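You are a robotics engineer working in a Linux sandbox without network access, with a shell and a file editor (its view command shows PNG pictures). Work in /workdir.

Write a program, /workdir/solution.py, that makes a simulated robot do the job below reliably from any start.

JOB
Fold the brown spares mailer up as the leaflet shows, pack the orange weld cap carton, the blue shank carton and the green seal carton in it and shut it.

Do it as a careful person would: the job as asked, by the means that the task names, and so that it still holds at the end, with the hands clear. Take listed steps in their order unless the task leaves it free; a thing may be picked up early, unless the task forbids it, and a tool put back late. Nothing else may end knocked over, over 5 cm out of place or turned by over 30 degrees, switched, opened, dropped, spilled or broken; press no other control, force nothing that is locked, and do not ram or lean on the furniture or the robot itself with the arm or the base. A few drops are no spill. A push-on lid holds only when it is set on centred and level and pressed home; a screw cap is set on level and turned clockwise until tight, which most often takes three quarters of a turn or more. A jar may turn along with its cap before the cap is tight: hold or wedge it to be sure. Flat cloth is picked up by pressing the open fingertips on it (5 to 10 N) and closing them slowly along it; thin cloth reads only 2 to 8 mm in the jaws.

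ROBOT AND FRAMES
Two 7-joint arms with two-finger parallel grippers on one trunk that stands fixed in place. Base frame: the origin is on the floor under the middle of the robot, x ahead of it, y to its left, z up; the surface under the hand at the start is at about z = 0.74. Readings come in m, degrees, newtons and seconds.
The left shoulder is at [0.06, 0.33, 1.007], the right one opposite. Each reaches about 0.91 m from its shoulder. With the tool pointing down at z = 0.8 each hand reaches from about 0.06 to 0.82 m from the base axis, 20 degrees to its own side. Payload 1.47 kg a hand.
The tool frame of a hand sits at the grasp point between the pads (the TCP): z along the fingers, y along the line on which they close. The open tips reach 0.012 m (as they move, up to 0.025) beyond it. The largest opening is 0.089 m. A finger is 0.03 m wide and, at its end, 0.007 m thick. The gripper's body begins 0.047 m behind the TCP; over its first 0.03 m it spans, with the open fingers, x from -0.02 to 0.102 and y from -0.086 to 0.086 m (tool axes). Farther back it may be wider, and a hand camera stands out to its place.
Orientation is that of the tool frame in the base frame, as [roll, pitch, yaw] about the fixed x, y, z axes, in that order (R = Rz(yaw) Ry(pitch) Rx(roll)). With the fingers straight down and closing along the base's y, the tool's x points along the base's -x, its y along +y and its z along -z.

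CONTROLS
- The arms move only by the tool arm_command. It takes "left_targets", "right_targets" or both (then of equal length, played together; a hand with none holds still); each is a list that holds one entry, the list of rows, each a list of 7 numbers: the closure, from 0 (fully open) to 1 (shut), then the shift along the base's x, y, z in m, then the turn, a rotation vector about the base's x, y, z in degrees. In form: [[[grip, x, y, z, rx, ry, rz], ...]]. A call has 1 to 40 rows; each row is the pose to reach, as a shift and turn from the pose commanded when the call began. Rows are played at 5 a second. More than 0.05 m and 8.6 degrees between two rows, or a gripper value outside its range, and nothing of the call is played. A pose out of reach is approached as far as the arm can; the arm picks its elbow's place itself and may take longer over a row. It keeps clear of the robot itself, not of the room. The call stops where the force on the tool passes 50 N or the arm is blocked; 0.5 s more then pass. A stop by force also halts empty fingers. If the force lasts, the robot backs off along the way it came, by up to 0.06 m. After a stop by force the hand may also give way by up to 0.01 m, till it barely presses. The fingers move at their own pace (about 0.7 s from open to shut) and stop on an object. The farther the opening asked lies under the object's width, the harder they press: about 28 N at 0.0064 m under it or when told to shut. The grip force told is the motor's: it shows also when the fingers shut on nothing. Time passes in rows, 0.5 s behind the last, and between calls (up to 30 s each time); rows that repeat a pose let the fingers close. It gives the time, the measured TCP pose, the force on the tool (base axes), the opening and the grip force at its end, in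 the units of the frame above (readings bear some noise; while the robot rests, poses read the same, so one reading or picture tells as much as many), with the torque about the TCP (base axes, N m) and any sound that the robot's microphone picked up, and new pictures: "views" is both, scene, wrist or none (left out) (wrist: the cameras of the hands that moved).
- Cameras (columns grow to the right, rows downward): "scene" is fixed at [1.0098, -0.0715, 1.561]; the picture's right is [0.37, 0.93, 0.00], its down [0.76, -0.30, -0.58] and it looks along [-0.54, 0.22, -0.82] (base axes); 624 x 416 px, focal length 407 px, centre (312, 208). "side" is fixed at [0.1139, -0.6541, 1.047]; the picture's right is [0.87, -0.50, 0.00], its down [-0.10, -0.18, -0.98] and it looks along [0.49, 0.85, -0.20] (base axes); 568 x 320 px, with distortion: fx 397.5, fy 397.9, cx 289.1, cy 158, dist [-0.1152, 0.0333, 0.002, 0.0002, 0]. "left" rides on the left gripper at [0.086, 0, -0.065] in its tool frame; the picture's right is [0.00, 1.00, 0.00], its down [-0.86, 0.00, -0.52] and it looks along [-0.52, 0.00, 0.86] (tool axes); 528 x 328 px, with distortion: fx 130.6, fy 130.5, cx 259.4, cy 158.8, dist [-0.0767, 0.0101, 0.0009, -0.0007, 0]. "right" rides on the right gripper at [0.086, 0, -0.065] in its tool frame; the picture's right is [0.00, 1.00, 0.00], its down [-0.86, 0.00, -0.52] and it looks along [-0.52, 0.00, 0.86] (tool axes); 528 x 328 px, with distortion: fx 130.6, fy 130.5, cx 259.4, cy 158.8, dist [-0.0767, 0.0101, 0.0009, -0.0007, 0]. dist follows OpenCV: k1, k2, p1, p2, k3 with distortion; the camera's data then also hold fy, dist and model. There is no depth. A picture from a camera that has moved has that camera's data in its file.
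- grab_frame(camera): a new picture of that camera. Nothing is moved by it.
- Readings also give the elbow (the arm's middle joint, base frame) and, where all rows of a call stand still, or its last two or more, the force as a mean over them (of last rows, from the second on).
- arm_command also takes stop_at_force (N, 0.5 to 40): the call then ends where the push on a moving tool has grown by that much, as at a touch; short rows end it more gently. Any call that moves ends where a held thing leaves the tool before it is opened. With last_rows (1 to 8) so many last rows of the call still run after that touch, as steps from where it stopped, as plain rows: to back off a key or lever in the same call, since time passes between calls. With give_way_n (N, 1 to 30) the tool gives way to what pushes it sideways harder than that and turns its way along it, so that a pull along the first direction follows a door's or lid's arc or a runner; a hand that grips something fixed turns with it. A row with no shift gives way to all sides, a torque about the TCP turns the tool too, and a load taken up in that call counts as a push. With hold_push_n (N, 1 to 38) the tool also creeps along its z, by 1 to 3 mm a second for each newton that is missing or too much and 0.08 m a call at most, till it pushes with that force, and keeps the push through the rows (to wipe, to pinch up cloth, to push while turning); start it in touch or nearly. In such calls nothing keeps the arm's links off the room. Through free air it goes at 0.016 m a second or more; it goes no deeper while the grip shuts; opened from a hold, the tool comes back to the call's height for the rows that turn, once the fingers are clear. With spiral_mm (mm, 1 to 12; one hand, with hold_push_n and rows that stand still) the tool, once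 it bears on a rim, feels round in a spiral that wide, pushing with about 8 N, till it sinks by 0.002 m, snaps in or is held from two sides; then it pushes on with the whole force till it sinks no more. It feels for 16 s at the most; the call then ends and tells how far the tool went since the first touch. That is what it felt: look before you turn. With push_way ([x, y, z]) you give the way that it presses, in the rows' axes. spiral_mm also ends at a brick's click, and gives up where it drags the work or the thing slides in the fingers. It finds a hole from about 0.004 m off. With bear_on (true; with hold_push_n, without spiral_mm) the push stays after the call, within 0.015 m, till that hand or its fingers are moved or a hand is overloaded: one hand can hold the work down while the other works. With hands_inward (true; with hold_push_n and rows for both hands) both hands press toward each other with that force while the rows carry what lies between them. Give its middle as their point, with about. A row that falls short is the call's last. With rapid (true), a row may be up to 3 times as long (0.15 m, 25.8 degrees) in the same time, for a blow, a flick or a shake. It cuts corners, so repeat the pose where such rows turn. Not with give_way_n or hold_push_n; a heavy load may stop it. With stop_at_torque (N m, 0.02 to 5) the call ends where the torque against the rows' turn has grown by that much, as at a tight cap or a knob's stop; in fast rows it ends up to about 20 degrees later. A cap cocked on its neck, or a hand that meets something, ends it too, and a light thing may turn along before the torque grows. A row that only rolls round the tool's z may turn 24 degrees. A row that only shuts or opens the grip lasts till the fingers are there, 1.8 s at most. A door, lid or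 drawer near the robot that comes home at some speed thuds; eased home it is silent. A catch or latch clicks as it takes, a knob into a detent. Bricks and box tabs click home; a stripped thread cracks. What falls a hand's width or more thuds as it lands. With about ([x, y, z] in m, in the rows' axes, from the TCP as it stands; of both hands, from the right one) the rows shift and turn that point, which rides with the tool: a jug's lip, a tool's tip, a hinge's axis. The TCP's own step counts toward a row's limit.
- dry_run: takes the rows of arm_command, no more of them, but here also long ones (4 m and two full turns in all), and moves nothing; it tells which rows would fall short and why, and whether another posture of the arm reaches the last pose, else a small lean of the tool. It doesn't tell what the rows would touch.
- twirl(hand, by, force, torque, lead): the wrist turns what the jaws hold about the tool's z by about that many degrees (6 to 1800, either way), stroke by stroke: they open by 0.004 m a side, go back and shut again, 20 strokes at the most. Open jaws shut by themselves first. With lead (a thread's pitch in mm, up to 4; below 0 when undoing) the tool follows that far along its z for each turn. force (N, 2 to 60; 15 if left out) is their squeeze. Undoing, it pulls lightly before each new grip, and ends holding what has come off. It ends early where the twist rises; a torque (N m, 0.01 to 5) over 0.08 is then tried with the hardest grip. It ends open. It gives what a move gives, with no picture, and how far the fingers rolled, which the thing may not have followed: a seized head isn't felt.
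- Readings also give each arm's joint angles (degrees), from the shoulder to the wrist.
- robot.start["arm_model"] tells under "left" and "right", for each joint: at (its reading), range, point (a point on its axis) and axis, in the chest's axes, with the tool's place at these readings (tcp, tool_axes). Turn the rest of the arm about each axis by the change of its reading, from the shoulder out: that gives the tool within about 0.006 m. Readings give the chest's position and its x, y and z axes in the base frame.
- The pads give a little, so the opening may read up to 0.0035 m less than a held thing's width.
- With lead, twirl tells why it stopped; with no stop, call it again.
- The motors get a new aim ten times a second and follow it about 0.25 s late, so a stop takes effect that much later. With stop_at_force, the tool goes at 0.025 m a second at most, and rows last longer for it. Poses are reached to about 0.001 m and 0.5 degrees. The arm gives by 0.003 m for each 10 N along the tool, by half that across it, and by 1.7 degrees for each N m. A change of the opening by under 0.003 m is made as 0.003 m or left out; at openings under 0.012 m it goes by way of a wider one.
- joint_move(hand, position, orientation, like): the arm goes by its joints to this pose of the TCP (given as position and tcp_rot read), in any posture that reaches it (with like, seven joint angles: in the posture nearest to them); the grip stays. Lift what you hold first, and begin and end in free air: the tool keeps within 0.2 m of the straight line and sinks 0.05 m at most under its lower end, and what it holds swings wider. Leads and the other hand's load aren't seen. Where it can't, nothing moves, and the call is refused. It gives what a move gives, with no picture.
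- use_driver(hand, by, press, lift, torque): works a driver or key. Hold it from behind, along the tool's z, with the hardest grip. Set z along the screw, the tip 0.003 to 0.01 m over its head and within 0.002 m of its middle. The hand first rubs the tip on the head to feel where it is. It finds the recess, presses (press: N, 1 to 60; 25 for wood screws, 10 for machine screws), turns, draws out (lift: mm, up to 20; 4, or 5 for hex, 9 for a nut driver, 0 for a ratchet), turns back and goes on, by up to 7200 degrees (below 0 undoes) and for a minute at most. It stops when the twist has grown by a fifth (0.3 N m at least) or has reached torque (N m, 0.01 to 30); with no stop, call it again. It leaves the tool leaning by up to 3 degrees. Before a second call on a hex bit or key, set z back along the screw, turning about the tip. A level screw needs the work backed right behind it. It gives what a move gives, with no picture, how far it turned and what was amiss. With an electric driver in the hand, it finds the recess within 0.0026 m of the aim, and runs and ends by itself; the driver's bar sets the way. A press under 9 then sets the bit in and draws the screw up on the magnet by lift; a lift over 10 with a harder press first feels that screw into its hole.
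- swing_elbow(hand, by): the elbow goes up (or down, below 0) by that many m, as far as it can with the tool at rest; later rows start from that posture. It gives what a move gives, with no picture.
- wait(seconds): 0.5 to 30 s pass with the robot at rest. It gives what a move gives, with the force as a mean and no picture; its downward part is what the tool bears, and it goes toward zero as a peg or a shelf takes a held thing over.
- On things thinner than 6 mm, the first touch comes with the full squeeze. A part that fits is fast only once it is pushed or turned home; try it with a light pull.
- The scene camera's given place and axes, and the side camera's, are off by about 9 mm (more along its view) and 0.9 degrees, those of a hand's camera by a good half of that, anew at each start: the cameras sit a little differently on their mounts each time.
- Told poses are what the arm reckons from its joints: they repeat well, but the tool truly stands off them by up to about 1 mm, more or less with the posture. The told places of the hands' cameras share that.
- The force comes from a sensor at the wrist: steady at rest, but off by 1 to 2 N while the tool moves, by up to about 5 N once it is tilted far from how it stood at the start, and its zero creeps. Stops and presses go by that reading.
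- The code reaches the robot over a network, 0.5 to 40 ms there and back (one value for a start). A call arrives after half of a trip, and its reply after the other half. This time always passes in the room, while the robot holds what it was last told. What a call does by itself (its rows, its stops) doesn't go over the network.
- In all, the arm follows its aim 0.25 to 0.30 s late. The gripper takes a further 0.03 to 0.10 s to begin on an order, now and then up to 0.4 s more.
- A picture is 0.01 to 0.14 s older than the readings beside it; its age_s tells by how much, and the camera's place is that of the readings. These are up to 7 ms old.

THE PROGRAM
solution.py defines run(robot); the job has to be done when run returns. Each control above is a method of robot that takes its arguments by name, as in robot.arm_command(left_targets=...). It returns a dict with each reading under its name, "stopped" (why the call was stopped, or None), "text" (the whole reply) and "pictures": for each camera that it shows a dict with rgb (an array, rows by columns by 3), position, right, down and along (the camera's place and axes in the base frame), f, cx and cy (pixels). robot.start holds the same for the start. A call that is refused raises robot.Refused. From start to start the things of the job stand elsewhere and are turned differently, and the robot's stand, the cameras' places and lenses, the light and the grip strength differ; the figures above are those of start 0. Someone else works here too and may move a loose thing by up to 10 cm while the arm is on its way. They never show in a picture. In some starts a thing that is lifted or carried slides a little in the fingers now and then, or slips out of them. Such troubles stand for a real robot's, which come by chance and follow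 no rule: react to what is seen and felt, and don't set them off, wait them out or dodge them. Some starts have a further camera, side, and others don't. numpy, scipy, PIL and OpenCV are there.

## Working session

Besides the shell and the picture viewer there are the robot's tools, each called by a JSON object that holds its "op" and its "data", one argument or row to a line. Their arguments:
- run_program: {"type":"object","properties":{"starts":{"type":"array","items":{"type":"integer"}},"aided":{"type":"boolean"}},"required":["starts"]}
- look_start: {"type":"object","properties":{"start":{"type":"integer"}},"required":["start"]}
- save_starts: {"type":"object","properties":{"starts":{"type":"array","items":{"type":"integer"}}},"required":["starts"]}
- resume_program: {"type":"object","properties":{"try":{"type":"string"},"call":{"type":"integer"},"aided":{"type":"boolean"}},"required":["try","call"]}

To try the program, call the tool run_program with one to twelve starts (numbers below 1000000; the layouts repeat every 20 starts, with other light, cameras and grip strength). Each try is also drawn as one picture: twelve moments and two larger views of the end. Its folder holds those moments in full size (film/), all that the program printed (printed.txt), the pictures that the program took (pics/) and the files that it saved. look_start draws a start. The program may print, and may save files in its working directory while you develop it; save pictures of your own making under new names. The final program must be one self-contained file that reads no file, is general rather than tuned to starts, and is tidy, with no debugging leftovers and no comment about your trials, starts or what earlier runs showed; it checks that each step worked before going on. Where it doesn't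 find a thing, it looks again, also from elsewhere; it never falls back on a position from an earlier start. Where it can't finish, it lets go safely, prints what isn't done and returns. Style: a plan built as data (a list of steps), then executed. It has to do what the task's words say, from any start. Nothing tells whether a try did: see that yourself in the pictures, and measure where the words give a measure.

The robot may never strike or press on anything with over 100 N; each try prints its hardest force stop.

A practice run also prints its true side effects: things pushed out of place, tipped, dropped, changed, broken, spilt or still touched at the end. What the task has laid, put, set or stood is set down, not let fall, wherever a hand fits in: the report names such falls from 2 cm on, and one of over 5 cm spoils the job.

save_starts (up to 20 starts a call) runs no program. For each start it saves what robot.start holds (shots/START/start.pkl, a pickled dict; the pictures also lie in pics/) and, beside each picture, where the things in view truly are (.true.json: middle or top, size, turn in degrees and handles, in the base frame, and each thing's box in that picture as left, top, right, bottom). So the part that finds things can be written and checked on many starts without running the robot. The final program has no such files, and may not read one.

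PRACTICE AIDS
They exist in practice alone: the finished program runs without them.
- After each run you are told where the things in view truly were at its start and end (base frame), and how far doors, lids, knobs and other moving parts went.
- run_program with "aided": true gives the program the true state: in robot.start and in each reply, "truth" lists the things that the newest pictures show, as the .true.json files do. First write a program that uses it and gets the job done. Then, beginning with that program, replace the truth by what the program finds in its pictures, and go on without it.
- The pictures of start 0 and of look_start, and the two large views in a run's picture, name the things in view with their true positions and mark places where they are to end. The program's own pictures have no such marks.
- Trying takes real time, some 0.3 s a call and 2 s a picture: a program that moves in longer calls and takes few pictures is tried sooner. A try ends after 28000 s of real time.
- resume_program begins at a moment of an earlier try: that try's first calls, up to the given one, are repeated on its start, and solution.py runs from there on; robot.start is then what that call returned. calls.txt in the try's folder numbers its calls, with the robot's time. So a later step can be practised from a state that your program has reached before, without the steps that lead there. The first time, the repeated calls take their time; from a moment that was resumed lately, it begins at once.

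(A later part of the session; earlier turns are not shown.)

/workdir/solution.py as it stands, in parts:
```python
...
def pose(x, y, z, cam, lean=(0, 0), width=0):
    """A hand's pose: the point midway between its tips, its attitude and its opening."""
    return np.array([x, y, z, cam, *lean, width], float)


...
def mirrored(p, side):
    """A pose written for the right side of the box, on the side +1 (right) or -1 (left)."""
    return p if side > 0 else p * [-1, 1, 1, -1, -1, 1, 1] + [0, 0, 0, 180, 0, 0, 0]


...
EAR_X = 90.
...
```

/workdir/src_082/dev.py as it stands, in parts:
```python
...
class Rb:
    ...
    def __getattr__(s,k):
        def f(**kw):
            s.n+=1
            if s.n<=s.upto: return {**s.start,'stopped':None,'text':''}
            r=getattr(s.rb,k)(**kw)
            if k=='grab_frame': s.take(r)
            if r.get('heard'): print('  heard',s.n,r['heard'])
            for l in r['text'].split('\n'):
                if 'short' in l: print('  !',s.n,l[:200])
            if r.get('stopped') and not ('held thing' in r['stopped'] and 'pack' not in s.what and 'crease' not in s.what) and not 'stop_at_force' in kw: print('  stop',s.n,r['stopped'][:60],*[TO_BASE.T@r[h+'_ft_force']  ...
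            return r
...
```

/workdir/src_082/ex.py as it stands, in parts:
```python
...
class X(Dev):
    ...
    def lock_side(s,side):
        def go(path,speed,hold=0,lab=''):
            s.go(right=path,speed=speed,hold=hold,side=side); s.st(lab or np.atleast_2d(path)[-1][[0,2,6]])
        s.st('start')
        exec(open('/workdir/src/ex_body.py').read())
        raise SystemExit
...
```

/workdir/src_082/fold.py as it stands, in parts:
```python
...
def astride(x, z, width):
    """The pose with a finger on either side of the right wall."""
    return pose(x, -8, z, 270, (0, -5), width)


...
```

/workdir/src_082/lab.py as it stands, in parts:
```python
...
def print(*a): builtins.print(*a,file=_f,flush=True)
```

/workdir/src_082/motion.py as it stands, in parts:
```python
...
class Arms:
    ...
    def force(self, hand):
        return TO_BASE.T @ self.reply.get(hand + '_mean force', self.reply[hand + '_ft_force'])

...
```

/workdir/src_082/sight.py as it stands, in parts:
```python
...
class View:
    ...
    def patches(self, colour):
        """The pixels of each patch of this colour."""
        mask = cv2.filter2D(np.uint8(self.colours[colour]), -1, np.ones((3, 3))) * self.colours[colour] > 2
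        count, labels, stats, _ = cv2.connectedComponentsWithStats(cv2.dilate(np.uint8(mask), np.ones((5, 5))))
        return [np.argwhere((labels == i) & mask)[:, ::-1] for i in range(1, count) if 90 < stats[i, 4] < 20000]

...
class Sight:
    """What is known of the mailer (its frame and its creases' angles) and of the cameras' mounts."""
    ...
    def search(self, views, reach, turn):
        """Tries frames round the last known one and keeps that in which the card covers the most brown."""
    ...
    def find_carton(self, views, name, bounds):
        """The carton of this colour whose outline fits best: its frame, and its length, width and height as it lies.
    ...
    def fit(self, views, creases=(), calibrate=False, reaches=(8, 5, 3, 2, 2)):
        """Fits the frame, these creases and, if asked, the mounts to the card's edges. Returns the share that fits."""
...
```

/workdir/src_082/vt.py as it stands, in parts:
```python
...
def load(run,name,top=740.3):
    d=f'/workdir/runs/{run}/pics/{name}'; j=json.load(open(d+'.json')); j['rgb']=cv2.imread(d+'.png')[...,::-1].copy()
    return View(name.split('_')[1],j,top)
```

```bash
cd /workdir && cat mont.py | head -30; cat src/fake.py | head -60; cat D; python3 - <<'E'
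import cv2,numpy as np
ims=[cv2.imread(f'runs/084_start24/pics/{n}_right.png') for n in ('039','041','056','058')]
ims=[cv2.resize(i,None,fx=1.3,fy=1.3,interpolation=cv2.INTER_CUBIC) for i in ims]
cv2.imwrite('/tmp/m.png',np.vstack([np.hstack(ims[:2]),np.hstack(ims[2:])]))
E
```

```text
import sys,cv2,numpy as np
# mont.py out cols scale crop(x0,y0,x1,y1 or -) files...
out,cols,sc,crop=sys.argv[1],int(sys.argv[2]),float(sys.argv[3]),sys.argv[4]
ims=[]
for f in sys.argv[5:]:
    im=cv2.imread(f)
    if crop!='-':
        x0,y0,x1,y1=map(int,crop.split(',')); im=im[y0:y1,x0:x1]
    im=cv2.resize(im,None,fx=sc,fy=sc,interpolation=cv2.INTER_CUBIC if sc>1 else cv2.INTER_AREA)
    cv2.putText(im,f.split('/')[-1][:-4],(3,14),0,0.5,(0,255,255),1)
    ims.append(im)
H=max(i.shape[0] for i in ims);W=max(i.shape[1] for i in ims)
ims=[cv2.copyMakeBorder(i,0,H-i.shape[0],0,W-i.shape[1],0) for i in ims]
while len(ims)%cols: ims.append(np.zeros_like(ims[0]))
cv2.imwrite(out,np.vstack([np.hstack(ims[i:i+cols]) for i in range(0,len(ims),cols)]))
"""offline reach check: python3 fake.py"""
import sys,pickle,numpy as np
from scipy.spatial.transform import Rotation as Ro
from lab import Arm,T
from motion import *
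import job
st=pickle.load(open('/workdir/shots/11/start.pkl','rb'))
class Fake:
    class Refused(Exception): pass
    def __init__(s):
        s.A={h:Arm(st['arm_model'][h],np.array([0,0,1.007])) for h in HANDS}
        s.q={h:np.array(st[h+'_joint angles']) for h in HANDS}
        s.M={h:T(np.array(st[h+'_position'])*1000,Ro.from_euler('xyz',st[h+'_tcp_rot'],degrees=True).as_matrix()) for h in HANDS}
        s.w={h:88.8 for h in HANDS}; s.start=s.rep(); s.n=0; s.reset()
    def reset(s): s.stat={h:[] for h in HANDS}; s.bad=[]
    def rep(s):
        r={'stopped':None,'text':''}
        for h in HANDS:
            r[h+'_position']=s.M[h][:3,3]/1000; r[h+'_tcp_rot']=Ro.from_matrix(s.M[h][:3,:3]).as_euler('xyz',degrees=True); r[h+'_grip_width']=s.w[h]/1000; r[h+'_ft_force']=np.zeros(3); r[h+'_grip_force']=0; r[h+'_joint angles']=s.q[h]
        return r
    def joint_move(s,hand,position,orientation,like):
        s.M[hand]=T(np.array(position)*1000,Ro.from_euler('xyz',orientation,degrees=True).as_matrix())
        s.q[hand],ok=s.A[hand].ik(s.M[hand],like)
        if not ok: s.bad.append((hand,'jm'))
        return s.rep()
    def arm_command(s,**k):
        s.n+=1
        for h in HANDS:
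            if h+'_targets' not in k: continue
            C=s.M[h]; rows=k[h+'_targets'][0]; prev=C
            for i,r in enumerate(rows):
                M=T(C[:3,3]+np.array(r[1:4])*1000,Ro.from_rotvec(r[4:],degrees=True).as_matrix()@C[:3,:3])
                if np.linalg.norm(M[:3,3]-prev[:3,3])>50 or np.degrees(Ro.from_matrix(M[:3,:3]@prev[:3,:3].T).magnitude())>8.6: s.bad.append((h,'long row',s.n))
                prev=M; s.M[h]=M; s.w[h]=(1-r[0])*88.8
                if i%2 and i<len(rows)-1: continue
                q0=s.q[h]; q,ok=s.A[h].ik(M,q0)
                if not ok or np.abs(q-q0).max()>100: s.bad.append((h,s.n,i,np.round(q).astype(int).tolist(),np.round(M[:3,3]).tolist()))
                s.q[h]=q; s.stat[h].append(q)
        return s.rep()
class J(job.Job):
    def note(s,*a,**k): pass
    def spotted(s,*a): pass
    def views(s,hands=HANDS): return []
    def spot(s,*a): return True
    def carry(s,name,hand,path): s.arms.move({hand:path})
    def look(s,*a): s.beside_box()
    def put(s,name,hand,place,yaw):
        super().put(name,hand,place,yaw); s.log.append(f'{name}>{np.int32(place[:2])}'); return True
    def slide(s,corner,frames):
        super().slide(corner,frames); s.log.append(f'{frames[0][2]:.0f}slide L{max(abs(p[5]) for f in frames for p in job.cage(corner,f,1.2,0)):.0f}>{frames[-1][2]:.0f} ymax{max(card_rims(f,{})[0][:,1].max() for f in frames[1:])-s.edge:.0f}')
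    log=[]
from sight import *
EDGES={0:337,6:337,9:337,10:337,19:337,1:387,5:387,16:387,17:387,2:237,3:237,7:237,12:237,15:237,4:287,11:287,13:287,14:287,18:287,8:187}
def place(n):
    import vt
    T=vt.truth(n); st=pickle.load(open(f'/workdir/shots/{n}/start.pkl','rb'))
    f=Fake(); j=J(f); j.edge=EDGES[n]; j.sight.box=vt.tbox(T['brown spares mailer']); j.log=[]
    j.right_end=Sight().table_edge([View(h,st['pictures'][h],740) for h in HANDS],(1,0),np.arange(250.,700),j.edge+np.arange(10.,350,5)) or 500
    for h,sd in zip(HANDS,(-1,1)): j.arms.swing(h,mirrored(pose(270,400,260,0),sd))
    for k,nm in (('blue','blue shank carton'),('green','green seal carton'),('orange','orange weld cap carton')):
#!/bin/bash
# D "args of dev.main"
printf "import sys; sys.path.insert(0,'/workdir/src')\nimport dev\ndef run(robot): dev.main(robot,$1)\n" > /workdir/solution.py
```

View /tmp/m.png

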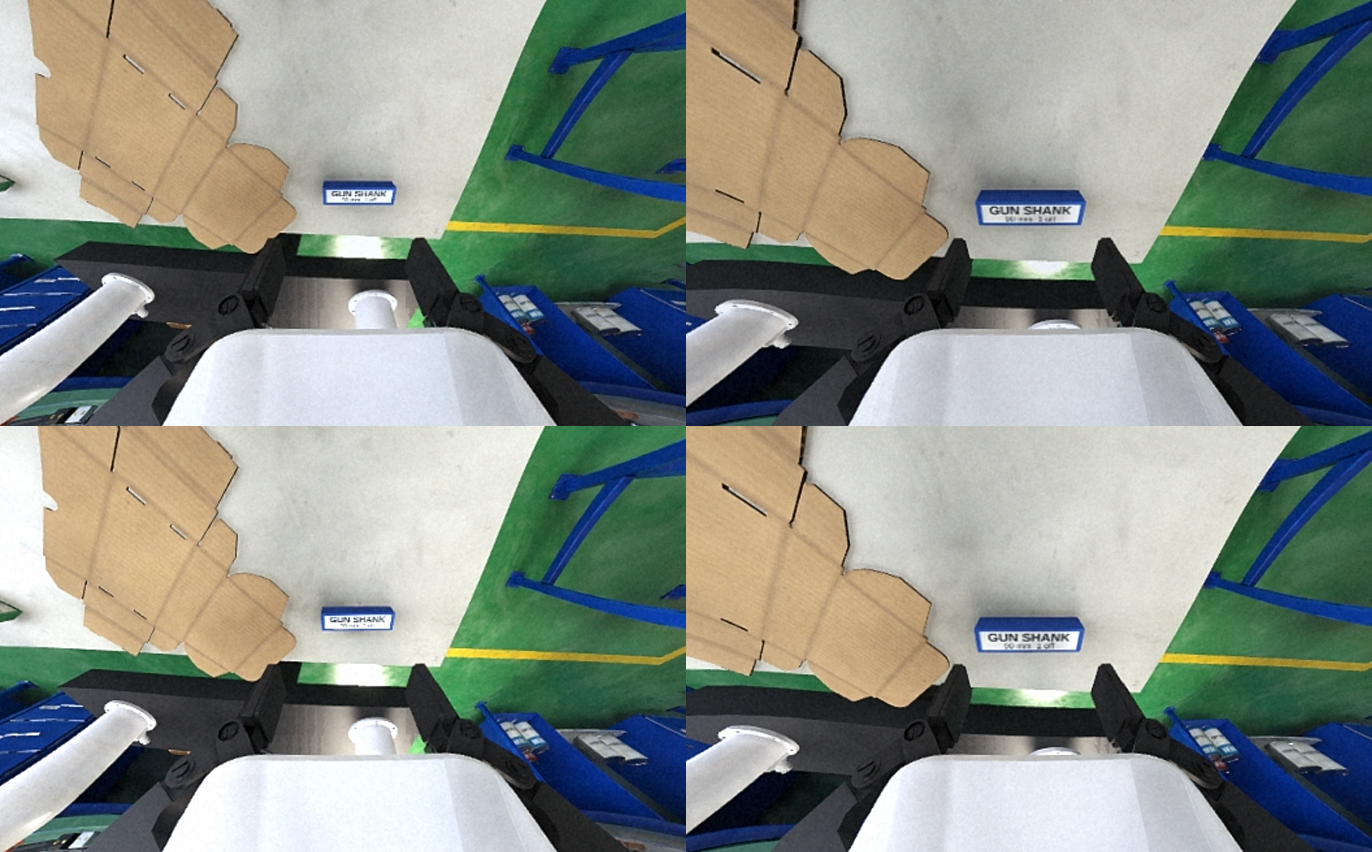

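```bash
cd /workdir && ls src; sed -n 1,60p src/vt.py; cat runs/084_start24/pics/041_right.json | head -40
```

```text
__pycache__
blank.py
clear.py
cstat.py
ctest.py
dev.py
ex.py
ex_body.py
fake.py
fold.py
head.txt
job.py
lab.py
motion.py
old
ov.py
sight.py
t1.py
t2.py
t3.py
vt.py
"""offline vision helpers"""
import pickle,json,glob,time
from sight import *
np.set_printoptions(precision=1,suppress=True,linewidth=200)
def truth(n):
    T={}
    for f in glob.glob(f'/workdir/shots/{n}/pics/*.true.json'):
        for x in json.load(open(f))['things']: T[x['name'].replace('brown spares mailer ','')]=x
    return T
def tbox(m): return np.array([-m['centre'][1]*1000,m['centre'][0]*1000,wrap(m['yaw']+90)])
def overlay(v,S,z=2,crop=True):
    im=cv2.resize(np.uint8(np.clip(v.rgb[...,::-1]*190,0,255)),None,fx=z,fy=z,interpolation=cv2.INTER_CUBIC)
    px=v.project(card_rims(S.box,S.angles)[0],S.mounts[v.hand])
    for p in px: cv2.circle(im,tuple(np.int32((p+.5)*z-.5+.5).tolist()),0,(255,0,0))
    for p in outline_matches(v,S.mounts[v.hand],S.box,S.angles,2)[3]: cv2.circle(im,tuple(np.int32((p+.5)*z).tolist()),0,(0,0,255))
    return im
if __name__=='__main__':
    ims=[]
    for n in range(20):
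        st=pickle.load(open(f'/workdir/shots/{n}/start.pkl','rb')); T=truth(n)
        V=[View(h,st['pictures'][h],740) for h in HANDS]; S=Sight(); t=time.time()
        S.search(V,312,180); b=S.box-tbox(T['brown spares mailer']); t1=time.time()-t
        q=S.fit(V,calibrate=True,reaches=(8,8,5,3,2,2))
        print(n,b,S.box-tbox(T['brown spares mailer']),f'q={q:.2f} n={len(S.miss)} mean={S.miss.mean():.2f} sd={S.miss.std():.2f}',S.mounts['left'],S.mounts['right'],f'{t1:.1f} {time.time()-t:.1f}s',T['brown spares mailer']['size'])
        if n in (3,18): ims+= [np.hstack([overlay(v,S) for v in V])]
    cv2.imwrite('/workdir/v/m.png',np.vstack(ims))
def load(run,name,top=740.3):
    d=f'/workdir/runs/{run}/pics/{name}'; j=json.load(open(d+'.json')); j['rgb']=cv2.imread(d+'.png')[...,::-1].copy()
    return View(name.split('_')[1],j,top)
{"position": [0.4735, -0.2442, 0.8955], "right": [0.0615, -0.9981, 0.0039], "down": [-0.8558, -0.0507, 0.5147], "along": [-0.5136, -0.035, -0.8574], "f": 130.6, "cx": 259.4, "cy": 158.8, "fy": 130.5, "dist": [-0.0767, 0.0101, 0.0009, -0.0007, 0], "model": "radial", "age_s": 0.023}
```

```bash
cd /workdir/src && cat > t4.py <<'E'
from vt import *
import sys
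run='084_start24'
S=Sight()
hi=[load(run,n) for n in ('018_left','019_right','021_left','022_right','025_left','026_right','028_left','029_right')]
S.search(hi[:4],300,180); print(S.box, S.fit(hi,calibrate=True,reaches=(8,8,5,3,2,2)),S.box,S.mounts)
B=([-620,280],[500,700])
print(S.find_carton(hi,'blue',B))
for n in ('033','036','039','041','056','058','073','075'):
    v=load(run,n+'_right'); print(n,v.place,S.find_carton([v],'blue',B),[len(p) for p in v.patches('blue')])
E
python3 t4.py
```

```text
[ -70.  460. -132.] 0.9383177570093458 [ -74.   457.2 -134.2] {'left': array([-2.7,  0.6, -1.8, -0. , -0.2,  0.3]), 'right': array([-4.5,  1.7, -8.4,  0.2, -0.1, -0.1])}
(np.float64(1.7248478198877761), array([249.6, 388.4,   3. ]), array([105,  28,  26]))
033 [215.6 425.  180.6] (np.float64(8.251193035622457), array([223.7, 408.4,   3.7]), array([ 28,  26, 105])) [1074, 1110, 498, 4707, 149, 33, 64]
036 [385.  398.7 206.3] (np.float64(1.8632635382805727), array([251.2, 385.4,   3.3]), array([105,  28,  26])) [392, 2570, 7739, 1709, 343]
039 [217.8 493.6 233.9] (np.float64(1.5226891943056784), array([250.3, 388. ,   3.8]), array([105,  28,  26])) [4442, 179, 616, 3007, 8828, 1258]
041 [244.2 473.5 155.2] (np.float64(1.3730243256457282), array([251.5, 387.3,   3.5]), array([105,  28,  26])) [4720, 1340, 8583, 180, 2676, 29]
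056 [220.1 497.1 233.7] (np.float64(1.7410142907280874), array([249.1, 392.5,   3.7]), array([105,  28,  26])) [4408, 137, 516, 3222, 8683, 1194]
058 [243.9 478.9 154.3] (np.float64(1.4838475489095173), array([249.8, 391.6,   3.9]), array([105,  28,  26])) [4643, 1210, 8305, 226, 2553, 24]
073 [219.9 499.  234.1] (np.float64(1.5032164016460599), array([249.1, 393.9,   4.2]), array([105,  28,  26])) [4423, 150, 565, 3282, 8753, 1157]
075 [243.8 480.4 154.2] (np.float64(1.4338648223628396), array([249.7, 393.8,   4.1]), array([105,  28,  26])) [4599, 1252, 8148, 191, 2575, 30]
```

```bash
cd /workdir && cat runs/084_start20/printed.txt | head; grep -n "note\|looked\|spotted" src/*.py | grep -v "^src/\(dev\|ex\|fake\|t[0-9]\|lab\|ctest\|cstat\|clear\)" | cut -c1-170; cat src/dev.py; cat L; sed -n 24,70p runs/084_start20/calls.txt | tr '\n' ';' | sed 's/arm_command/A/g; s/grab_frame/G/g'
```

```text
Trouble: a finger met something at the orange carton
The mailer is folded, packed and shut.
src/fold.py:94:        self.note('hooked')
src/fold.py:104:        self.note('lifted')
src/fold.py:106:        self.note('tipped')
src/fold.py:109:        self.note('holder off')
src/fold.py:124:        self.note('raised')
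src/fold.py:130:        self.note('pressed')
src/fold.py:149:        self.note('pressed')
src/fold.py:180:            self.note('pressed')
src/fold.py:244:            self.note('pinch')
src/fold.py:251:            self.note('stroked')
src/fold.py:256:            self.note('stays')
src/fold.py:265:            self.note('top')
src/fold.py:284:        self.note('pinched')
src/fold.py:286:        self.note('pressed')
src/fold.py:306:        self.note('half')
src/fold.py:308:        self.note('pressed')
src/fold.py:334:        self.note('held', ('left', 'right'))
src/fold.py:336:        self.note('lid', ('left',))
src/fold.py:339:            self.note('vee', ('left',))
src/fold.py:341:            self.note('in', ('left',))
src/fold.py:344:            self.note('free', ('left',))
src/fold.py:346:        self.note('down', ('left',))
src/job.py:144:            self.looked(views, share)
src/job.py:223:                self.spotted(name)
src/job.py:241:        self.note('gripped', (hand,))
src/job.py:259:        self.note('put', (hand,))
src/job.py:268:        self.spotted(name)
import sys,os,glob,pickle,builtins,traceback
import numpy as np
from motion import *
import job,fold
np.set_printoptions(precision=1,suppress=True,linewidth=200)
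_f=open('log.txt','a')
def print(*a): builtins.print(*a,file=_f,flush=True)
job.print=lambda t: print('  T:',t.split(': ',1)[-1][:70])
NM={'blue':'blue shank carton','green':'green seal carton','orange':'orange weld cap carton'}
def key(n):
    w=n.split(); sd={'left':-1,'right':1}.get(w[0])
    if not sd: return w[0]
    return {'wall top':'top','inner wall':'inner','outer wall':'outer','lid wing':'wing'}.get(' '.join(w[1:]),' '.join(w[1:])),sd
def ab(k): return k if isinstance(k,str) else 'lr'[k[1]>0]+''.join(x[0] for x in k[0].split())
def tb(m): return np.array([-m['centre'][1]*1000,m['centre'][0]*1000,wrap(m['yaw']+90)])
class Rb:
    upto=0
    def __init__(s,rb,n): s.rb=rb; s.n=n; s.start=rb.start; s.Refused=rb.Refused; s.truth={}; s.take(rb.start)
    def take(s,r):
        for t in r.get('truth') or []: s.truth[t['name'].replace('brown spares mailer ','')]=t
    def __getattr__(s,k):
        def f(**kw):
            s.n+=1
            if s.n<=s.upto: return {**s.start,'stopped':None,'text':''}
            r=getattr(s.rb,k)(**kw)
            if k=='grab_frame': s.take(r)
            if r.get('heard'): print('  heard',s.n,r['heard'])
            for l in r['text'].split('\n'):
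                if 'short' in l: print('  !',s.n,l[:200])
            if r.get('stopped') and not ('held thing' in r['stopped'] and 'pack' not in s.what and 'crease' not in s.what) and not 'stop_at_force' in kw: print('  stop',s.n,r['stopped'][:60],*[TO_BASE.T@r[h+'_ft_force'] for h in HANDS])
            return r
        return f
class Dev(job.Job):
    loud=()
    def views(s,hands=HANDS):
        s.robot.truth={}; return super().views(hands)
    def tang(s): return {key(n):t['now'] for n,t in s.robot.truth.items() if 'now' in t}
    def looked(s,views,q):
        m=s.robot.truth.get('brown spares mailer'); T=s.tang(); S=s.sight; A=S.angles
        want=job.PLAN[s.k].creases or {}
        ks=[k for k in job.PANELS if k!='base' and (k in want and k[0] not in ('top',) or abs(T.get(k,A.get(k,0))-A.get(k,0))>7 and not (k[0] in('outer','top','inner','front ear','back ear') and s.k>7) or k in('front','back') and s.k in(7,9))]
        o=' '.join(f"{ab(k)}={A.get(k,0):.0f}"+(f"/{T[k]:.0f}" if k in T else '') for k in ks)
        e=np.r_[(S.box-tb(m))[:2],wrap(S.box[2]-tb(m)[2])] if m else np.zeros(3)
        print(f'[{s.robot.n}] q={q:.2f}',np.int32(np.round(S.box)),f"err{e}" if np.abs(e).max()>1.6 else '',o, *[f'{h[0]}q3={s.arms.reply[h+"_joint angles"][2]:.0f}' for h in HANDS if abs(s.arms.reply[h+"_joint angles"][2])>45])
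        pickle.dump((views,s.sight,s.robot.truth),open(f'look{s.robot.n}.pkl','wb')) if s.keep else None
    def spotted(s,name):
        if s.aided and s.k>1: s.views(['right' if s.cartons[name][0][0]>s.sight.box[0] else 'left']) if NM[name] not in s.robot.truth or s.arms.aim['left'][6]<80 and s.arms.aim['left'][6]>20 or 20<s.arms.aim['right'][6]<80 else None
        t=s.robot.truth.get(NM[name]); f,size=s.cartons[name]
        e=np.r_[(f-tb(t))[:2],wrap(f[2]-tb(t)[2],180)] if t else np.zeros(3)
        if s.k==1 or np.abs(e).max()>3 or tuple(size)!=job.CARTONS[name]: print(f'[{s.robot.n}]',name,np.int32(np.round(f)),size if tuple(size)!=job.CARTONS[name] else '',f"err{e}" if np.abs(e).max()>3 else '')
    def note(s,lab,cams=None):
        if s.robot.n<s.robot.upto or not (s.loud is True or lab in s.loud or s.step in s.loud): return
        A=s.arms; o=''
        if s.aided:
            s.views(cams or (('right',) if s.side>0 else ('left',))); m=s.robot.truth.get('brown spares mailer')
            if m: o=f"d{tb(m)-s.sight.box} t{m['tilt']} "
            o+=' '.join(f'{ab(k)}={v:.0f}' for k,v in s.tang().items() if abs(v)>1.5 and not (k[0] in('outer','top','inner') and s.k>9) and not (k[0].endswith('ear') and s.k>7 and abs(v-90)<2))
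        print(f'[{s.robot.n}]',lab,o,'|',*[f"{h[0]} e{A.measured(h,width=A.aim[h][6])[:3]-A.aim[h][:3]} F{A.force(h)}"+(f" w{A.width(h):.1f}/{A.reply[h+'_grip_force']:.1f}" if A.width(h)>.5 else '')+(f" q3={A.reply[h+'_joint angles'][2]:.0f}" if abs(A.reply[h+'_joint angles'][2])>45 else '') for h in HANDS])
def main(robot,resume=None,stop=99,only=None,cls=None,upto=0,fresh=0,**kw):
    rb=Rb(robot,0); j=(cls or Dev)(rb); k0=0; hist={}; j.keep=False
    if resume:
        hist=pickle.load(open(glob.glob(f'/workdir/runs/{resume[0]:03d}_*/hist.pkl' if isinstance(resume[0],int) else f'/workdir/runs/{resume[0]}/hist.pkl')[0],'rb')); k0=resume[1]
        rb.n,a,d=hist[k0]; j.__dict__.update(d); j.arms.__dict__.update(a)
    rb.upto=upto; ts=Arms.take_stock
    if upto: Arms.take_stock=lambda a: ts(a) if rb.n>upto else None
    j.__dict__.update(kw); j.aided=bool(rb.truth) or bool(resume)
    for k in list(only or range(k0,len(job.PLAN)))+[99]:
        hist[k]=pickle.loads(pickle.dumps((rb.n,{a:b for a,b in j.arms.__dict__.items() if a in('aim','top')},{a:b for a,b in j.__dict__.items() if a not in('robot','arms','loud','keep','drops')})))
        pickle.dump(hist,open('hist.pkl','wb'))
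        if k>=stop or k==99: print(f'== stop {k} @{rb.n}'); break
        st=job.PLAN[k]; rb.what=st.what; j.k=k; j.step=(st.args[0] if st.action is job.Job.at_edge else st.action).__name__; j.side=st.args[0] if st.args and st.args[0] in (1,-1) else 1
        if fresh:
            rb.n=fresh; fresh=0; j.arms.aim={h:j.arms.measured(h,180 if h=='left' else 0) for h in HANDS}
            j.look({c:a[0] for c,a in (st.creases or {}).items()})
        print(f'=={k} {j.step[:10]} @{rb.n}')
        try: ok=j.carry_out(st)
        except SystemExit: return
        except Exception: print(traceback.format_exc(-2)[-500:]); return
        if k==0: print(' top',round(j.arms.top,1))
        if k==1: print(' edge',round(j.edge,1),round(j.right_end)); j.looked([],0); [j.spotted(n) for n in j.cartons]
        if not ok: print('FAILED',st.what); return
#!/bin/bash
# L [count] [grep -v pattern]
for d in $(ls -d /workdir/runs/* | tail -${1:-1}); do echo; echo "#### $(basename $d)"; sed 's/  */ /g; s/\[ /[/g; s/ \]/]/g; s/ $//' $d/log.txt | grep -Ev "${2:-XXXX}" | awk '{ if ($0 ~ /^==/ || length($0)>70) printf "\n%s", $0; else printf " %s", $0 }'; done; echo
24 49.0 s A;25 49.0 s G;26 49.1 s G;27 52.6 s A;28 52.7 s G;29 52.7 s G;30 57.0 s A;31 57.0 s G;32 58.3 s A;33 60.0 s A;34 61.4 s A;35 62.3 s A;36 63.7 s A;37 64.5 s A;38 66.7 s A;39 68.3 s A;40 69.9 s A;41 73.5 s A;42 73.5 s G;43 73.6 s G;44 77.1 s A;45 77.1 s G;46 77.2 s G;47 80.2 s A;48 80.2 s G;49 81.6 s A;50 83.2 s A;51 84.6 s A;52 85.6 s A;53 90.0 s A;54 90.8 s A;55 93.0 s A;56 94.4 s A;57 96.0 s A;58 101.8 s A;59 101.8 s G;60 101.8 s G;61 105.1 s A;62 105.1 s G;63 105.2 s G;64 110.8 s A;65 110.9 s G;66 112.2 s A;67 113.8 s A;68 115.0 s A;69 116.8 s A;70 121.2 s A;
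```

```bash
cd /workdir && sed -n 70,95p runs/084_start20/calls.txt | tr '\n' ';' | sed 's/arm_command/A/g; s/grab_frame/G/g'; ls runs/084_start20/pics/*.png | sed -n 25,48p | xargs -n1 basename | tr '\n' ' '; echo; for s in 1 6 9 10 12 14; do echo "-- $s"; awk '/^==8/,/^==10/' runs/082_start$s/log.txt | sed 's/  */ /g' | cut -c1-230; done | head -70
```

```text
70 121.2 s A;71 121.2 s G;72 121.3 s G;73 124.5 s A;74 124.5 s G;75 124.6 s G;76 128.4 s A;77 128.4 s G;78 129.7 s A;79 131.3 s A;80 132.8 s A;81 133.8 s A;82 136.2 s A;83 137.0 s A;84 139.9 s A;85 141.3 s A;86 142.9 s A;87 146.5 s A;88 146.5 s G;89 146.6 s G;90 148.3 s A;91 150.1 s A;92 151.9 s A;93 160.1 s A;94 161.9 s A;95 163.7 s A;056_left.png 057_right.png 060_left.png 075_left.png 076_right.png 078_left.png 079_right.png 082_left.png 089_left.png 090_right.png 093_left.png 094_right.png 096_left.png 109_left.png 110_right.png 119_left.png 120_right.png 128_left.png 129_right.png 146_left.png 147_right.png 150_left.png 151_right.png 169_left.png 
-- 1
==8 roll_side @189
 heard 213 click, click
[217] stays d[ 0.5 -0. 0. ] t0 li=101 lo=90 lt=78 | l e[ 0.2 0.5 -0.2] F[ 0.5 -0. -0. ] w16.3/0.1 r e[ 0.3 -0.4 0.1] F[-0.1 -0.1 -0.5] w2.8/25.4
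[228] q=0.93 [-25 487 0] lo=94/89 li=87/93
==9 roll_side @228
 heard 248 click, click
[252] stays d[ 0.3 -0.9 -0.6] t0 lt=86 rt=80 li=94 lo=90 ri=99 ro=90 | l e[ 0.7 -0. 0.5] F[ 1. -0.4 1.8] w9.7/27.9 r e[-0.1 -0.4 -0.4] F[-0.2 -0.1 -0.2] w15.6/0.1
[263] q=0.74 [-25 485 -1] front=90 back=86 ro=94/89 ri=87/87
==10 pack @263
-- 6
==8 roll_side @166
 heard 186 click, click
[190] stays d[-0.1 -0. -0.4] t0 lt=80 li=99 lo=90 | l e[-0.7 -1. -0.2] F[-0.3 -0.5 0.3] w16.5/0.0 r e[-0.6 -1.1 0.9] F[-0.1 -0.8 2.5] w2.9/25.0
[201] q=0.90 [-26 435 0] lo=98/89 li=87/87
==9 roll_side @201
 heard 221 click, click
[225] stays d[-0.8 1.3 0.5] t0 lt=93 rt=80 lo=90 li=88 ri=99 ro=90 | l e[-0.4 -1. 0.5] F[-0.1 -0.8 0.4] w9.7/27.7 r e[ 0.1 0.6 -0.7] F[-0.1 0.4 -0.3] w16.5/0.1
[236] q=0.73 [-27 435 1] front=90 back=87 ro=94/89 ri=87/87 lq3=45
==10 pack @236
-- 9
==8 roll_side @160
 heard 181 click, click
[185] stays d[ 0.6 0.4 -0.3] t0 lt=80 li=99 lo=90 | l e[0.2 0.4 0.5] F[ 0.7 0.7 -0.5] w16.3/0.1 r e[0.6 0.7 0.2] F[-0.3 0.6 0.5] w2.9/25.3
[196] q=0.87 [-23 437 -1] lo=98/89 li=87/89
==9 roll_side @196
 heard 217 click, click
[221] stays d[0.6 0.3 0.1] t0 lt=91 rt=80 li=90 lo=90 ri=99 ro=90 | l e[ 0.2 -0.5 1.1] F[0.8 0.1 1.9] w9.7/27.4 r e[-0.2 0.6 -0.6] F[-0.2 0.7 0. ] w16.3/0.1
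[232] q=0.88 [-22 437 -1] front=88 back=89 ro=90/89 ri=87/87
==10 pack @232
-- 10
==8 roll_side @189
 heard 210 click, click
[214] stays d[ 0.3 -0.3 -0.1] t0 lt=80 li=99 lo=90 | l e[-0. -0.9 0.2] F[ 0.4 0.6 -0.1] w16.3/0.0 r e[0. 0.3 0. ] F[0.2 0.1 1.6] w2.9/25.3
[225] q=0.89 [-23 432 0] rw=-7/0 lw=-9/0 lo=98/89 li=87/87 lq3=51
==9 roll_side @225
 heard 246 click, click
[250] stays d[-0. 0.4 0.3] t0 lt=93 rt=80 lo=90 li=88 ri=99 ro=90 | l e[-0.1 -0.9 0.7] F[1.3 0.3 1.8] w9.6/27.7 r e[-0.2 0.2 -0.3] F[ 0. -0.2 -0.2] w16.3/0.1
[261] q=0.84 [-24 431 -1] front=89 back=89 rw=-8/0 ro=90/89 ri=87/87 lw=-11/0 lq3=54
==10 pack @261
-- 12
==8 roll_side @167
 heard 187 click, click
[191] stays d[-0.3 -2.3 0.5] t0 lt=80 li=99 lo=90 | l e[-0.7 -0.9 0.1] F[-0. -0.3 0.5] w15.5/0.1 r e[-0.2 -0.3 0.5] F[ 0.2 -0.3 0. ] w2.6/25.1
[202] q=0.96 [-22 402 0] err[ 0.2 2. -0.5] lo=94/89 li=87/89
==9 roll_side @202
 heard 223 click, click
[227] stays d[-0.2 -3. -0.5] t0 lt=91 rt=81 li=90 lo=90 ri=98 ro=90 | l e[-0.7 -0.5 0.9] F[ 0.3 -0.2 0.8] w9.6/27.9 r e[-0.3 -0.1 0. ] F[-0.2 -0.1 0.2] w15.5/0.1
[238] q=0.89 [-22 402 0] err[0.3 1.7 0.3] front=88 back=89 ro=98/89 ri=87/87
==10 pack @238
-- 14
==8 roll_side @189
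 heard 215 click, click
[219] stays d[ 0.5 0.3 -0.3] t0 li=100 lo=90 lt=79 | l e[ 0.1 -0.7 0.5] F[ 0. -0.4 0.3] w16.4/0.0 r e[-0.1 0.3 0.4] F[ 0.6 0.1 -0.6] w2.8/24.8
[230] q=0.98 [-24 402 -1] lo=98/89 li=87/92 lq3=45
==9 roll_side @230
 heard 251 click, click
[255] stays d[0.5 0. 0. ] t0 lt=87 rt=81 li=94 lo=90 ri=98 ro=90 | l e[ 0.4 -0.3 1. ] F[-0.2 0.3 0.5] w9.7/28.1 r e[-0.5 -0.2 0.1] F[ 0.2 0.1 -0.4] w15.5/0.1
[266] q=0.95 [-25 401 -1] front=91 back=87 ro=90/89 ri=87/87 lq3=47
==10 pack @266
```

```bash
cd /workdir && cat X; cat src/ex.py | head -60; cat src/ex_body.py; sed -n 232,270p src/fold.py; python3 mont.py /tmp/m.png 2 1.2 - runs/084_start20/pics/0{82,96}_left.png
```

```text
#!/bin/bash
printf "import sys; sys.path.insert(0,'/workdir/src')\nimport dev,ex\ndef run(robot): dev.main(robot,cls=ex.X,$1)\n" > /workdir/solution.py
from dev import *
from fold import *
from job import *
import dev,re
print=dev.print
class X(Dev):
    def st(s,lab):
        A=s.arms; s.views(); T=s.tang(); h=HANDS[s.side>0]; o=HANDS[s.side<0]; sd=s.side
        g=lambda k:f"{T[k]:.0f}" if k in T else '?'
        m=s.robot.truth.get('brown spares mailer')
        print(f"[{s.robot.n}] {lab} o/t/i {g(('outer',sd))}/{g(('top',sd))}/{g(('inner',sd))} f/b {g('front')}/{g('back')} ears {g(('front ear',sd))}/{g(('back ear',sd))} t{m['tilt'] if m else ''} at{mirrored(placed(A.measured(h),inverse(s.sight.box)),sd)[:3]} F{A.force(h)} w{A.width(h):.1f}/{A.reply[h+'_grip_force']:.1f} H{A.force(o)}")
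    def lock_side(s,side):
        def go(path,speed,hold=0,lab=''):
            s.go(right=path,speed=speed,hold=hold,side=side); s.st(lab or np.atleast_2d(path)[-1][[0,2,6]])
        s.st('start')
        exec(open('/workdir/src/ex_body.py').read())
        raise SystemExit
class Drop(Dev):
    """drops={name:[x,...]}: lets go where the hand is x from the box's middle"""
    def bring(s,name,hand,grip,way,place,yaw):
        xs=s.drops.get(name)
        if xs and len(way)>3:
            x=xs.pop(0); P=np.vstack([np.linspace(a,b,40) for a,b in zip(way,way[1:])])
            loc=np.array([abs(placed(p,inverse(s.sight.box))[0]) for p in P]); i=int(np.argmin(np.abs(loc-x)))
            s.arms.move({hand:way[:i//40+1]+[P[i]]},speed=120)
            s.arms.move({hand:[shifted(P[i],width=P[i][6]+9)]},hold=2)
            s.arms.move({hand:[P[i]]},hold=2)
            s.views(); t=s.robot.truth.get(NM[name]); print('  drop',name,x,t and (np.round(placed(pose(*tb(t)[:2],t['centre'][2]*1000-740,tb(t)[2]),inverse(s.sight.box))[:4]),t.get('tilt')))
            way=way[i//40+1:]
        super().bring(name,hand,grip,way,place,yaw)
class Shoot(Dev):
    def carry_out(s,step):
        out=[]; s.views()
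        for name in CARTONS:
            for hand in HANDS:
                s.stand_by(180,0); s.views(); t=s.robot.truth.get(NM[name])
                if t: s.cartons[name]=(tb(t),np.array(CARTONS[name]))
                way=s.best_grip(name,hand,s.turns(name),list(product((0,20,35),(0,9,-9)))); g=s.grip(name,*way); print(name,hand,way,g)
                free=[s.sight.box[0]+(250 if hand=='right' else -250),g[1],120]; now=s.arms.aim[hand]
                over=shifted(g,z=65,width=g[6]+12)
                s.arms.move({hand:[np.r_[free,now[3:]],np.r_[free,over[3:]]]})
                for d in ((0,0,0),(8,-12,0),(0,0,35)):
                    s.arms.move({hand:[shifted(over,*d)]}); v=s.views([hand]); out.append((name,v,s.cartons[name][0]))
                s.arms.move({hand:[np.r_[free,over[3:]]]})
        pickle.dump((s.sight,out),open('shoot.pkl','wb')); raise SystemExit
go(astride(83, 13, 26), 20)
go([astride(89, 19, 14), astride(89.5, 30, 9)], 8, 3)
go(astride(89.5, 30, 5), 8, 3)
go(astride(89.5, 16, 5), 10, 1)
go(astride(89.5, 16, 2), 10, 3)
go(astride(89.5, 8, 2), 10, 1)
go(astride(89.5, 4, 2), 10, 1)
go(astride(89.5, 4, 0), 10, 3)
go(astride(89.5, 0, 0), 10, 1)
go(astride(89.5, -3, 0), 10, 15)
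z=s.arms.measured('left')[2]
go(astride(89.5, z, 0), 20, 1)
go(astride(89.5, z, 19), 20, 3)
go(astride(83, 32, 26), 20)
go([astride(89, 22, 14), astride(89.5, 12, 5)], 8, 5)
go(astride(89.5, 2, 5), 10, 1)
        self.go(right=[shifted(pushed(35, 80), x=15)] + [pushed(a, 80) for a in range(35, 91, 5)], speed=50, side=side)
        self.go(right=pushed(90, 46), speed=12, hold=1, side=side)

    def lock_side(self, side):
        """Pinches the inner wall upright, strokes it down till its tabs are in their slots, and presses it home."""
        def go(path, speed, hold=0):
            self.go(right=path, speed=speed, hold=hold, side=side)

        hand, home = HANDS[side > 0], self.arms.clicks + 2
        for _ in range(4):
            go(astride(83, 13, 26), 20)
            go([astride(89, 19, 14), astride(89.5, 22, 5)], 8, 5)
            self.note('pinch')
            if self.arms.width(hand) > 11.5:
                continue
            go(astride(89.5, 22, 2), 10, 2)
            for z in (10, 4, 0, -3, -6, -8):
                if self.arms.clicks < home and self.arms.force(hand)[2] < 37 and self.arms.measured(hand)[2] > 5:
                    go(astride(89.5, z, 2), 10, 4 if z > 0 else 14)
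            self.note('stroked')
            z = self.arms.measured(hand)[2]
            go(astride(89.5, z, 2), 20, 1)
            go([astride(89.5, z, 22), astride(89.5, z + 6, 22)], 20, 2)
            go(astride(89.5, z + 6, 16), 20, 3)
            self.note('stays')
            if self.arms.reply[hand + '_grip_force'] < .8:
                break
        else:
            raise Trouble('the inner wall does not stay upright')
        go([astride(90, 66, 30), astride(89, 66, 0)], 80, 2)
        go(astride(89, 56, 0), 40)
        for z in (42, 38):
            go(astride(89, z, 0), 15, 3)
            self.note('top')
            if self.arms.force(hand)[2] > 32:
                break
        go(astride(89, 70, 0), 100)

    def fold_tuck(self, most=150):
```

View /tmp/m.png

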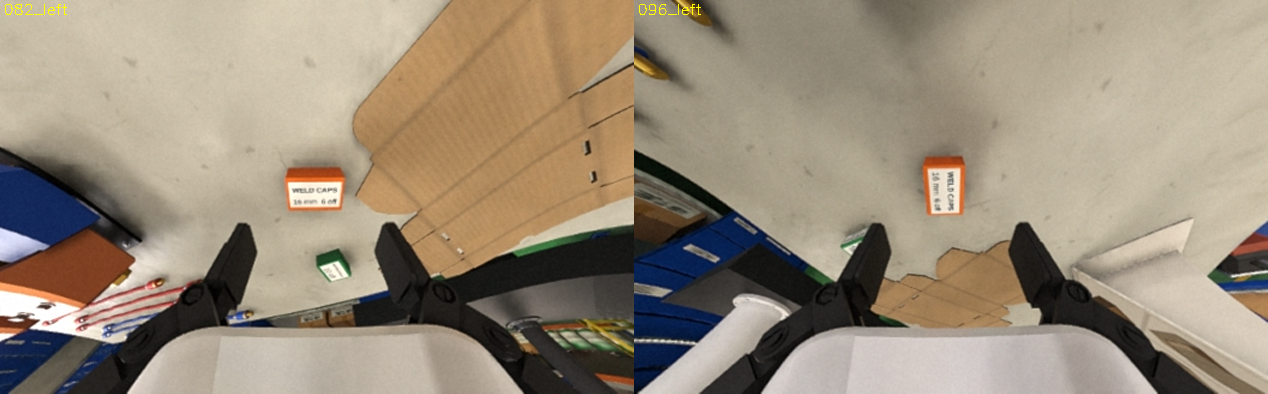

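```bash
cd /workdir/src && cat > t4.py <<'E'
from vt import *
import sys
run='084_start20'
S=Sight()
hi=[load(run,n) for n in ('018_left','019_right','021_left','022_right','025_left','026_right','028_left','029_right')]
S.search(hi[:4],300,180); S.fit(hi,calibrate=True,reaches=(8,8,5,3,2,2))
B=([-620,280],[500,800])
print(S.find_carton(hi,'orange',B))
for n in ('075','078','082','089','093','096'):
    v=load(run,n+'_left'); print(n,v.place,S.find_carton([v],'orange',B),[len(p) for p in v.patches('orange')])
E
python3 t4.py
cat > ex_body.py <<'E'
go([astride(90, 66, 30), astride(89, 66, 0)], 80, 2)
for x in s.xs:
    go(astride(x, 56, 0), 40)
    for z in (46, 42, 38):
        go(astride(x, z, 0), 15, 3)
        if s.arms.force('left')[2] > 32: break
    go(astride(x, 60, 0), 100)
E
cat >> ex.py <<'E'
class Top(X):
    def carry_out(s,step):
        s.lock_side(s.side)
E
sed -i 's/            j.look({c:a\[0\]/            if not getattr(j,"nolook",0): j.look({c:a[0]/; s/j.arms.aim={h:j.arms.measured(h,180 if h==.left. else 0) for h in HANDS}/j.arms.aim={h:j.arms.measured(h,c) for h,c in zip(HANDS,getattr(j,"cams",(180,0)))}/' dev.py; grep -n "fresh" -A2 dev.py | tail -5; grep -n "^21[0-9]\|^22[0-3]" ../runs/082_start1/calls.txt | tr '\n' ';'
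```

```text
(np.float64(0.8269092957473707), array([-366.4,  616.8,  154.7]), array([56, 38, 26]))
075 [-416.8  500.6  180.6] (np.float64(1.0545364413708815), array([-367.6,  617.3,  153.5]), array([56, 38, 26])) [719, 190, 70]
078 [-386.2  399.1  206.9] (np.float64(1.0094473129861452), array([-367.4,  617.5,  -26.5]), array([56, 38, 26])) [735, 142, 114]
082 [-329.1  693.3  155.6] (np.float64(0.8753065574787776), array([-366.2,  619.1,  -25.8]), array([56, 38, 26])) [1021, 4482, 281, 286, 124, 226]
089 [-416.5  500.5  180.3] (np.float64(4.678148762762195), array([-429.3,  623.2,  103.4]), array([56, 38, 26])) [1398, 186, 72]
093 [-385.6  398.6  206.1] (np.float64(1.891547969749179), array([-432.5,  621.3,  157.8]), array([56, 38, 26])) [1557, 109, 96]
096 [-505.3  661.6  154.6] (np.float64(0.8151157128632184), array([-435.4,  622.4,  154.4]), array([56, 38, 26])) [999, 59, 354]
--
72:        if fresh:
73:            rb.n=fresh; fresh=0; j.arms.aim={h:j.arms.measured(h,c) for h,c in zip(HANDS,getattr(j,"cams",(180,0)))}
74-            if not getattr(j,"nolook",0): j.look({c:a[0] for c,a in (st.creases or {}).items()})
75-        print(f'=={k} {j.step[:10]} @{rb.n}')
210:210 451.2 s arm_command;211:211 455.0 s arm_command;212:212 458.8 s arm_command;213:213 462.3 s arm_command;214:214 463.9 s arm_command;215:215 465.7 s arm_command;216:216 467.2 s arm_command;217:217 467.2 s grab_frame;218:218 469.3 s arm_command;219:219 470.2 s arm_command;220:220 472.4 s arm_command;221:221 474.0 s arm_command;222:222 475.0 s arm_command;223:223 476.5 s arm_command;
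```

```bash
cd /workdir && printf "import sys; sys.path.insert(0,'/workdir/src')\nimport dev,ex\ndef run(robot): dev.main(robot,cls=ex.Top,resume=('082_start1',8),fresh=217,nolook=1,cams=(-90,270),xs=(89,86,84))\n" > solution.py; python3 -c "
import sys;sys.path.insert(0,'src')
from fold import *
print(mirrored(astride(89,0,0),-1), mirrored(pose(-EAR_X, 0, 18, -90, (0, -8)),-1))"
```

```text
[-89.  -8.   0. -90.   0.  -5.   0.] [ 90.   0.  18. 270.   0.  -8.   0.]
```

{"op": "resume_program", "data": {
  "try": "082_start1",
  "call": 217,
  "aided": true
}}

```text
start 1: the program ran to its end; ended at 492 s after 50 calls; force stops 0; side effects: spares mailer right front ear is still touched; spares mailer right back ear is still touched; picture: runs/085_start1/film.png
truly, at the start (base frame, m): brown spares mailer middle [0.683, 0.064, 0.741], turned 57.0 degrees; orange weld cap carton middle [0.723, 0.292, 0.753], turned -73.0 degrees; brown spares mailer inside top [0.679, 0.066, 0.743], turned 57.0 degrees; blue shank carton middle [0.488, -0.12, 0.753], turned 30.0 degrees; green seal carton middle [0.585, 0.33, 0.75], turned 127.0 degrees; brown spares mailer left inner wall middle [0.588, -0.085, 0.741], turned to 0.0 degrees (shut 90.0, open 0.0); brown spares mailer tuck flap middle [0.488, 0.189, 0.741], turned to -0.0 degrees (shut 90.0, open 0.0); brown spares mailer left wall top middle [0.603, -0.061, 0.741], turned to 0.0 degrees (shut 90.0, open 0.0); brown spares mailer left back ear middle [0.556, 0.01, 0.741], turned to 0.0 degrees (shut 90.0, open 0.0); brown spares mailer left outer wall middle [0.619, -0.037, 0.741], turned to -0.0 degrees (shut 90.0, open 0.0); brown spares mailer right lid wing middle [0.603, 0.234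, 0.741], turned to 0.0 degrees (shut 90.0, open 0.0); brown spares mailer left lid wing middle [0.495, 0.065, 0.741], turned to 0.0 degrees (shut 90.0, open 0.0); brown spares mailer lid middle [0.55, 0.149, 0.741], turned to -0.0 degrees (shut 90.0, open 0.0); brown spares mailer left front ear middle [0.688, -0.074, 0.741], turned to -0.0 degrees (shut 90.0, open 0.0); brown spares mailer back wall middle [0.616, 0.107, 0.741], turned to -0.0 degrees (shut 90.0, open 0.0); brown spares mailer right back ear middle [0.678, 0.201, 0.741], turned to 0.0 degrees (shut 90.0, open 0.0)
truly, at the end (base frame, m): brown spares mailer middle [0.487, 0.025, 0.743], turned -90.0 degrees; orange weld cap carton middle [0.58, 0.44, 0.753], turned -1.0 degrees; brown spares mailer inside top [0.491, 0.025, 0.745], turned -90.0 degrees; blue shank carton middle [0.482, -0.28, 0.753], turned 0.0 degrees; green seal carton middle [0.581, 0.342, 0.75], turned 0.0 degrees; brown spares mailer right front ear middle [0.454, -0.065, 0.769], turned to 90.1 degrees (shut 90.0, open 0.0); brown spares mailer left wall top middle [0.486, 0.115, 0.794], turned to 90.6 degrees (shut 90.0, open 0.0); brown spares mailer right back ear middle [0.52, -0.065, 0.77], turned to 90.1 degrees (shut 90.0, open 0.0); brown spares mailer right outer wall middle [0.487, -0.094, 0.744], turned to 1.0 degrees (shut 90.0, open 0.0); brown spares mailer left inner wall middle [0.487, 0.111, 0.769], turned to 88.6 degrees (shut 90.0, open 0.0); brown spares mailer left outer wall middle [0.487, 0.118, 0.769], turned to 89.4 degrees (shut 90.0, open 0.0); brown spares mailer left front ear middle [0.454, 0.115, 0.769], turned to 89.4 degrees (shut 90.0, open 0.0); brown spares mailer right wall top middle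 [0.487, -0.123, 0.745], turned to 0.3 degrees (shut 90.0, open 0.0); brown spares mailer left back ear middle [0.519, 0.115, 0.769], turned to 89.4 degrees (shut 90.0, open 0.0); brown spares mailer left lid wing middle [0.55, 0.126, 0.847], turned to 0.2 degrees (shut 90.0, open 0.0); brown spares mailer right inner wall middle [0.487, -0.151, 0.746], turned to 0.1 degrees (shut 90.0, open 0.0)
truly, parts that move: brown spares mailer left inner wall turns from 90 (shut) to 0 (open) degrees: 0 at the start, 0 to 110.7 on the way, 88.6 at the end; brown spares mailer tuck flap turns from 90 (shut) to 0 (open) degrees: -0 at the start, -0 to 1.2 on the way, 1.1 at the end; brown spares mailer left wall top turns from 90 (shut) to 0 (open) degrees: 0 at the start, -0.1 to 91.6 on the way, 90.6 at the end; brown spares mailer left back ear turns from 90 (shut) to 0 (open) degrees: 0 at the start, -24.7 to 140.7 on the way, 89.4 at the end; brown spares mailer left outer wall turns from 90 (shut) to 0 (open) degrees: -0 at the start, -0 to 90.6 on the way, 89.4 at the end; brown spares mailer right lid wing turns from 90 (shut) to 0 (open) degrees: 0 at the start, 0 to 0 on the way, 0 at the end; brown spares mailer left lid wing turns from 90 (shut) to 0 (open) degrees: 0 at the start, 0 to 0.2 on the way, 0.2 at the end; brown spares mailer lid turns from 90 (shut) to 0 (open) degrees: -0 at the start, -0 to 1.5 on the way, 0.9 at the end
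```

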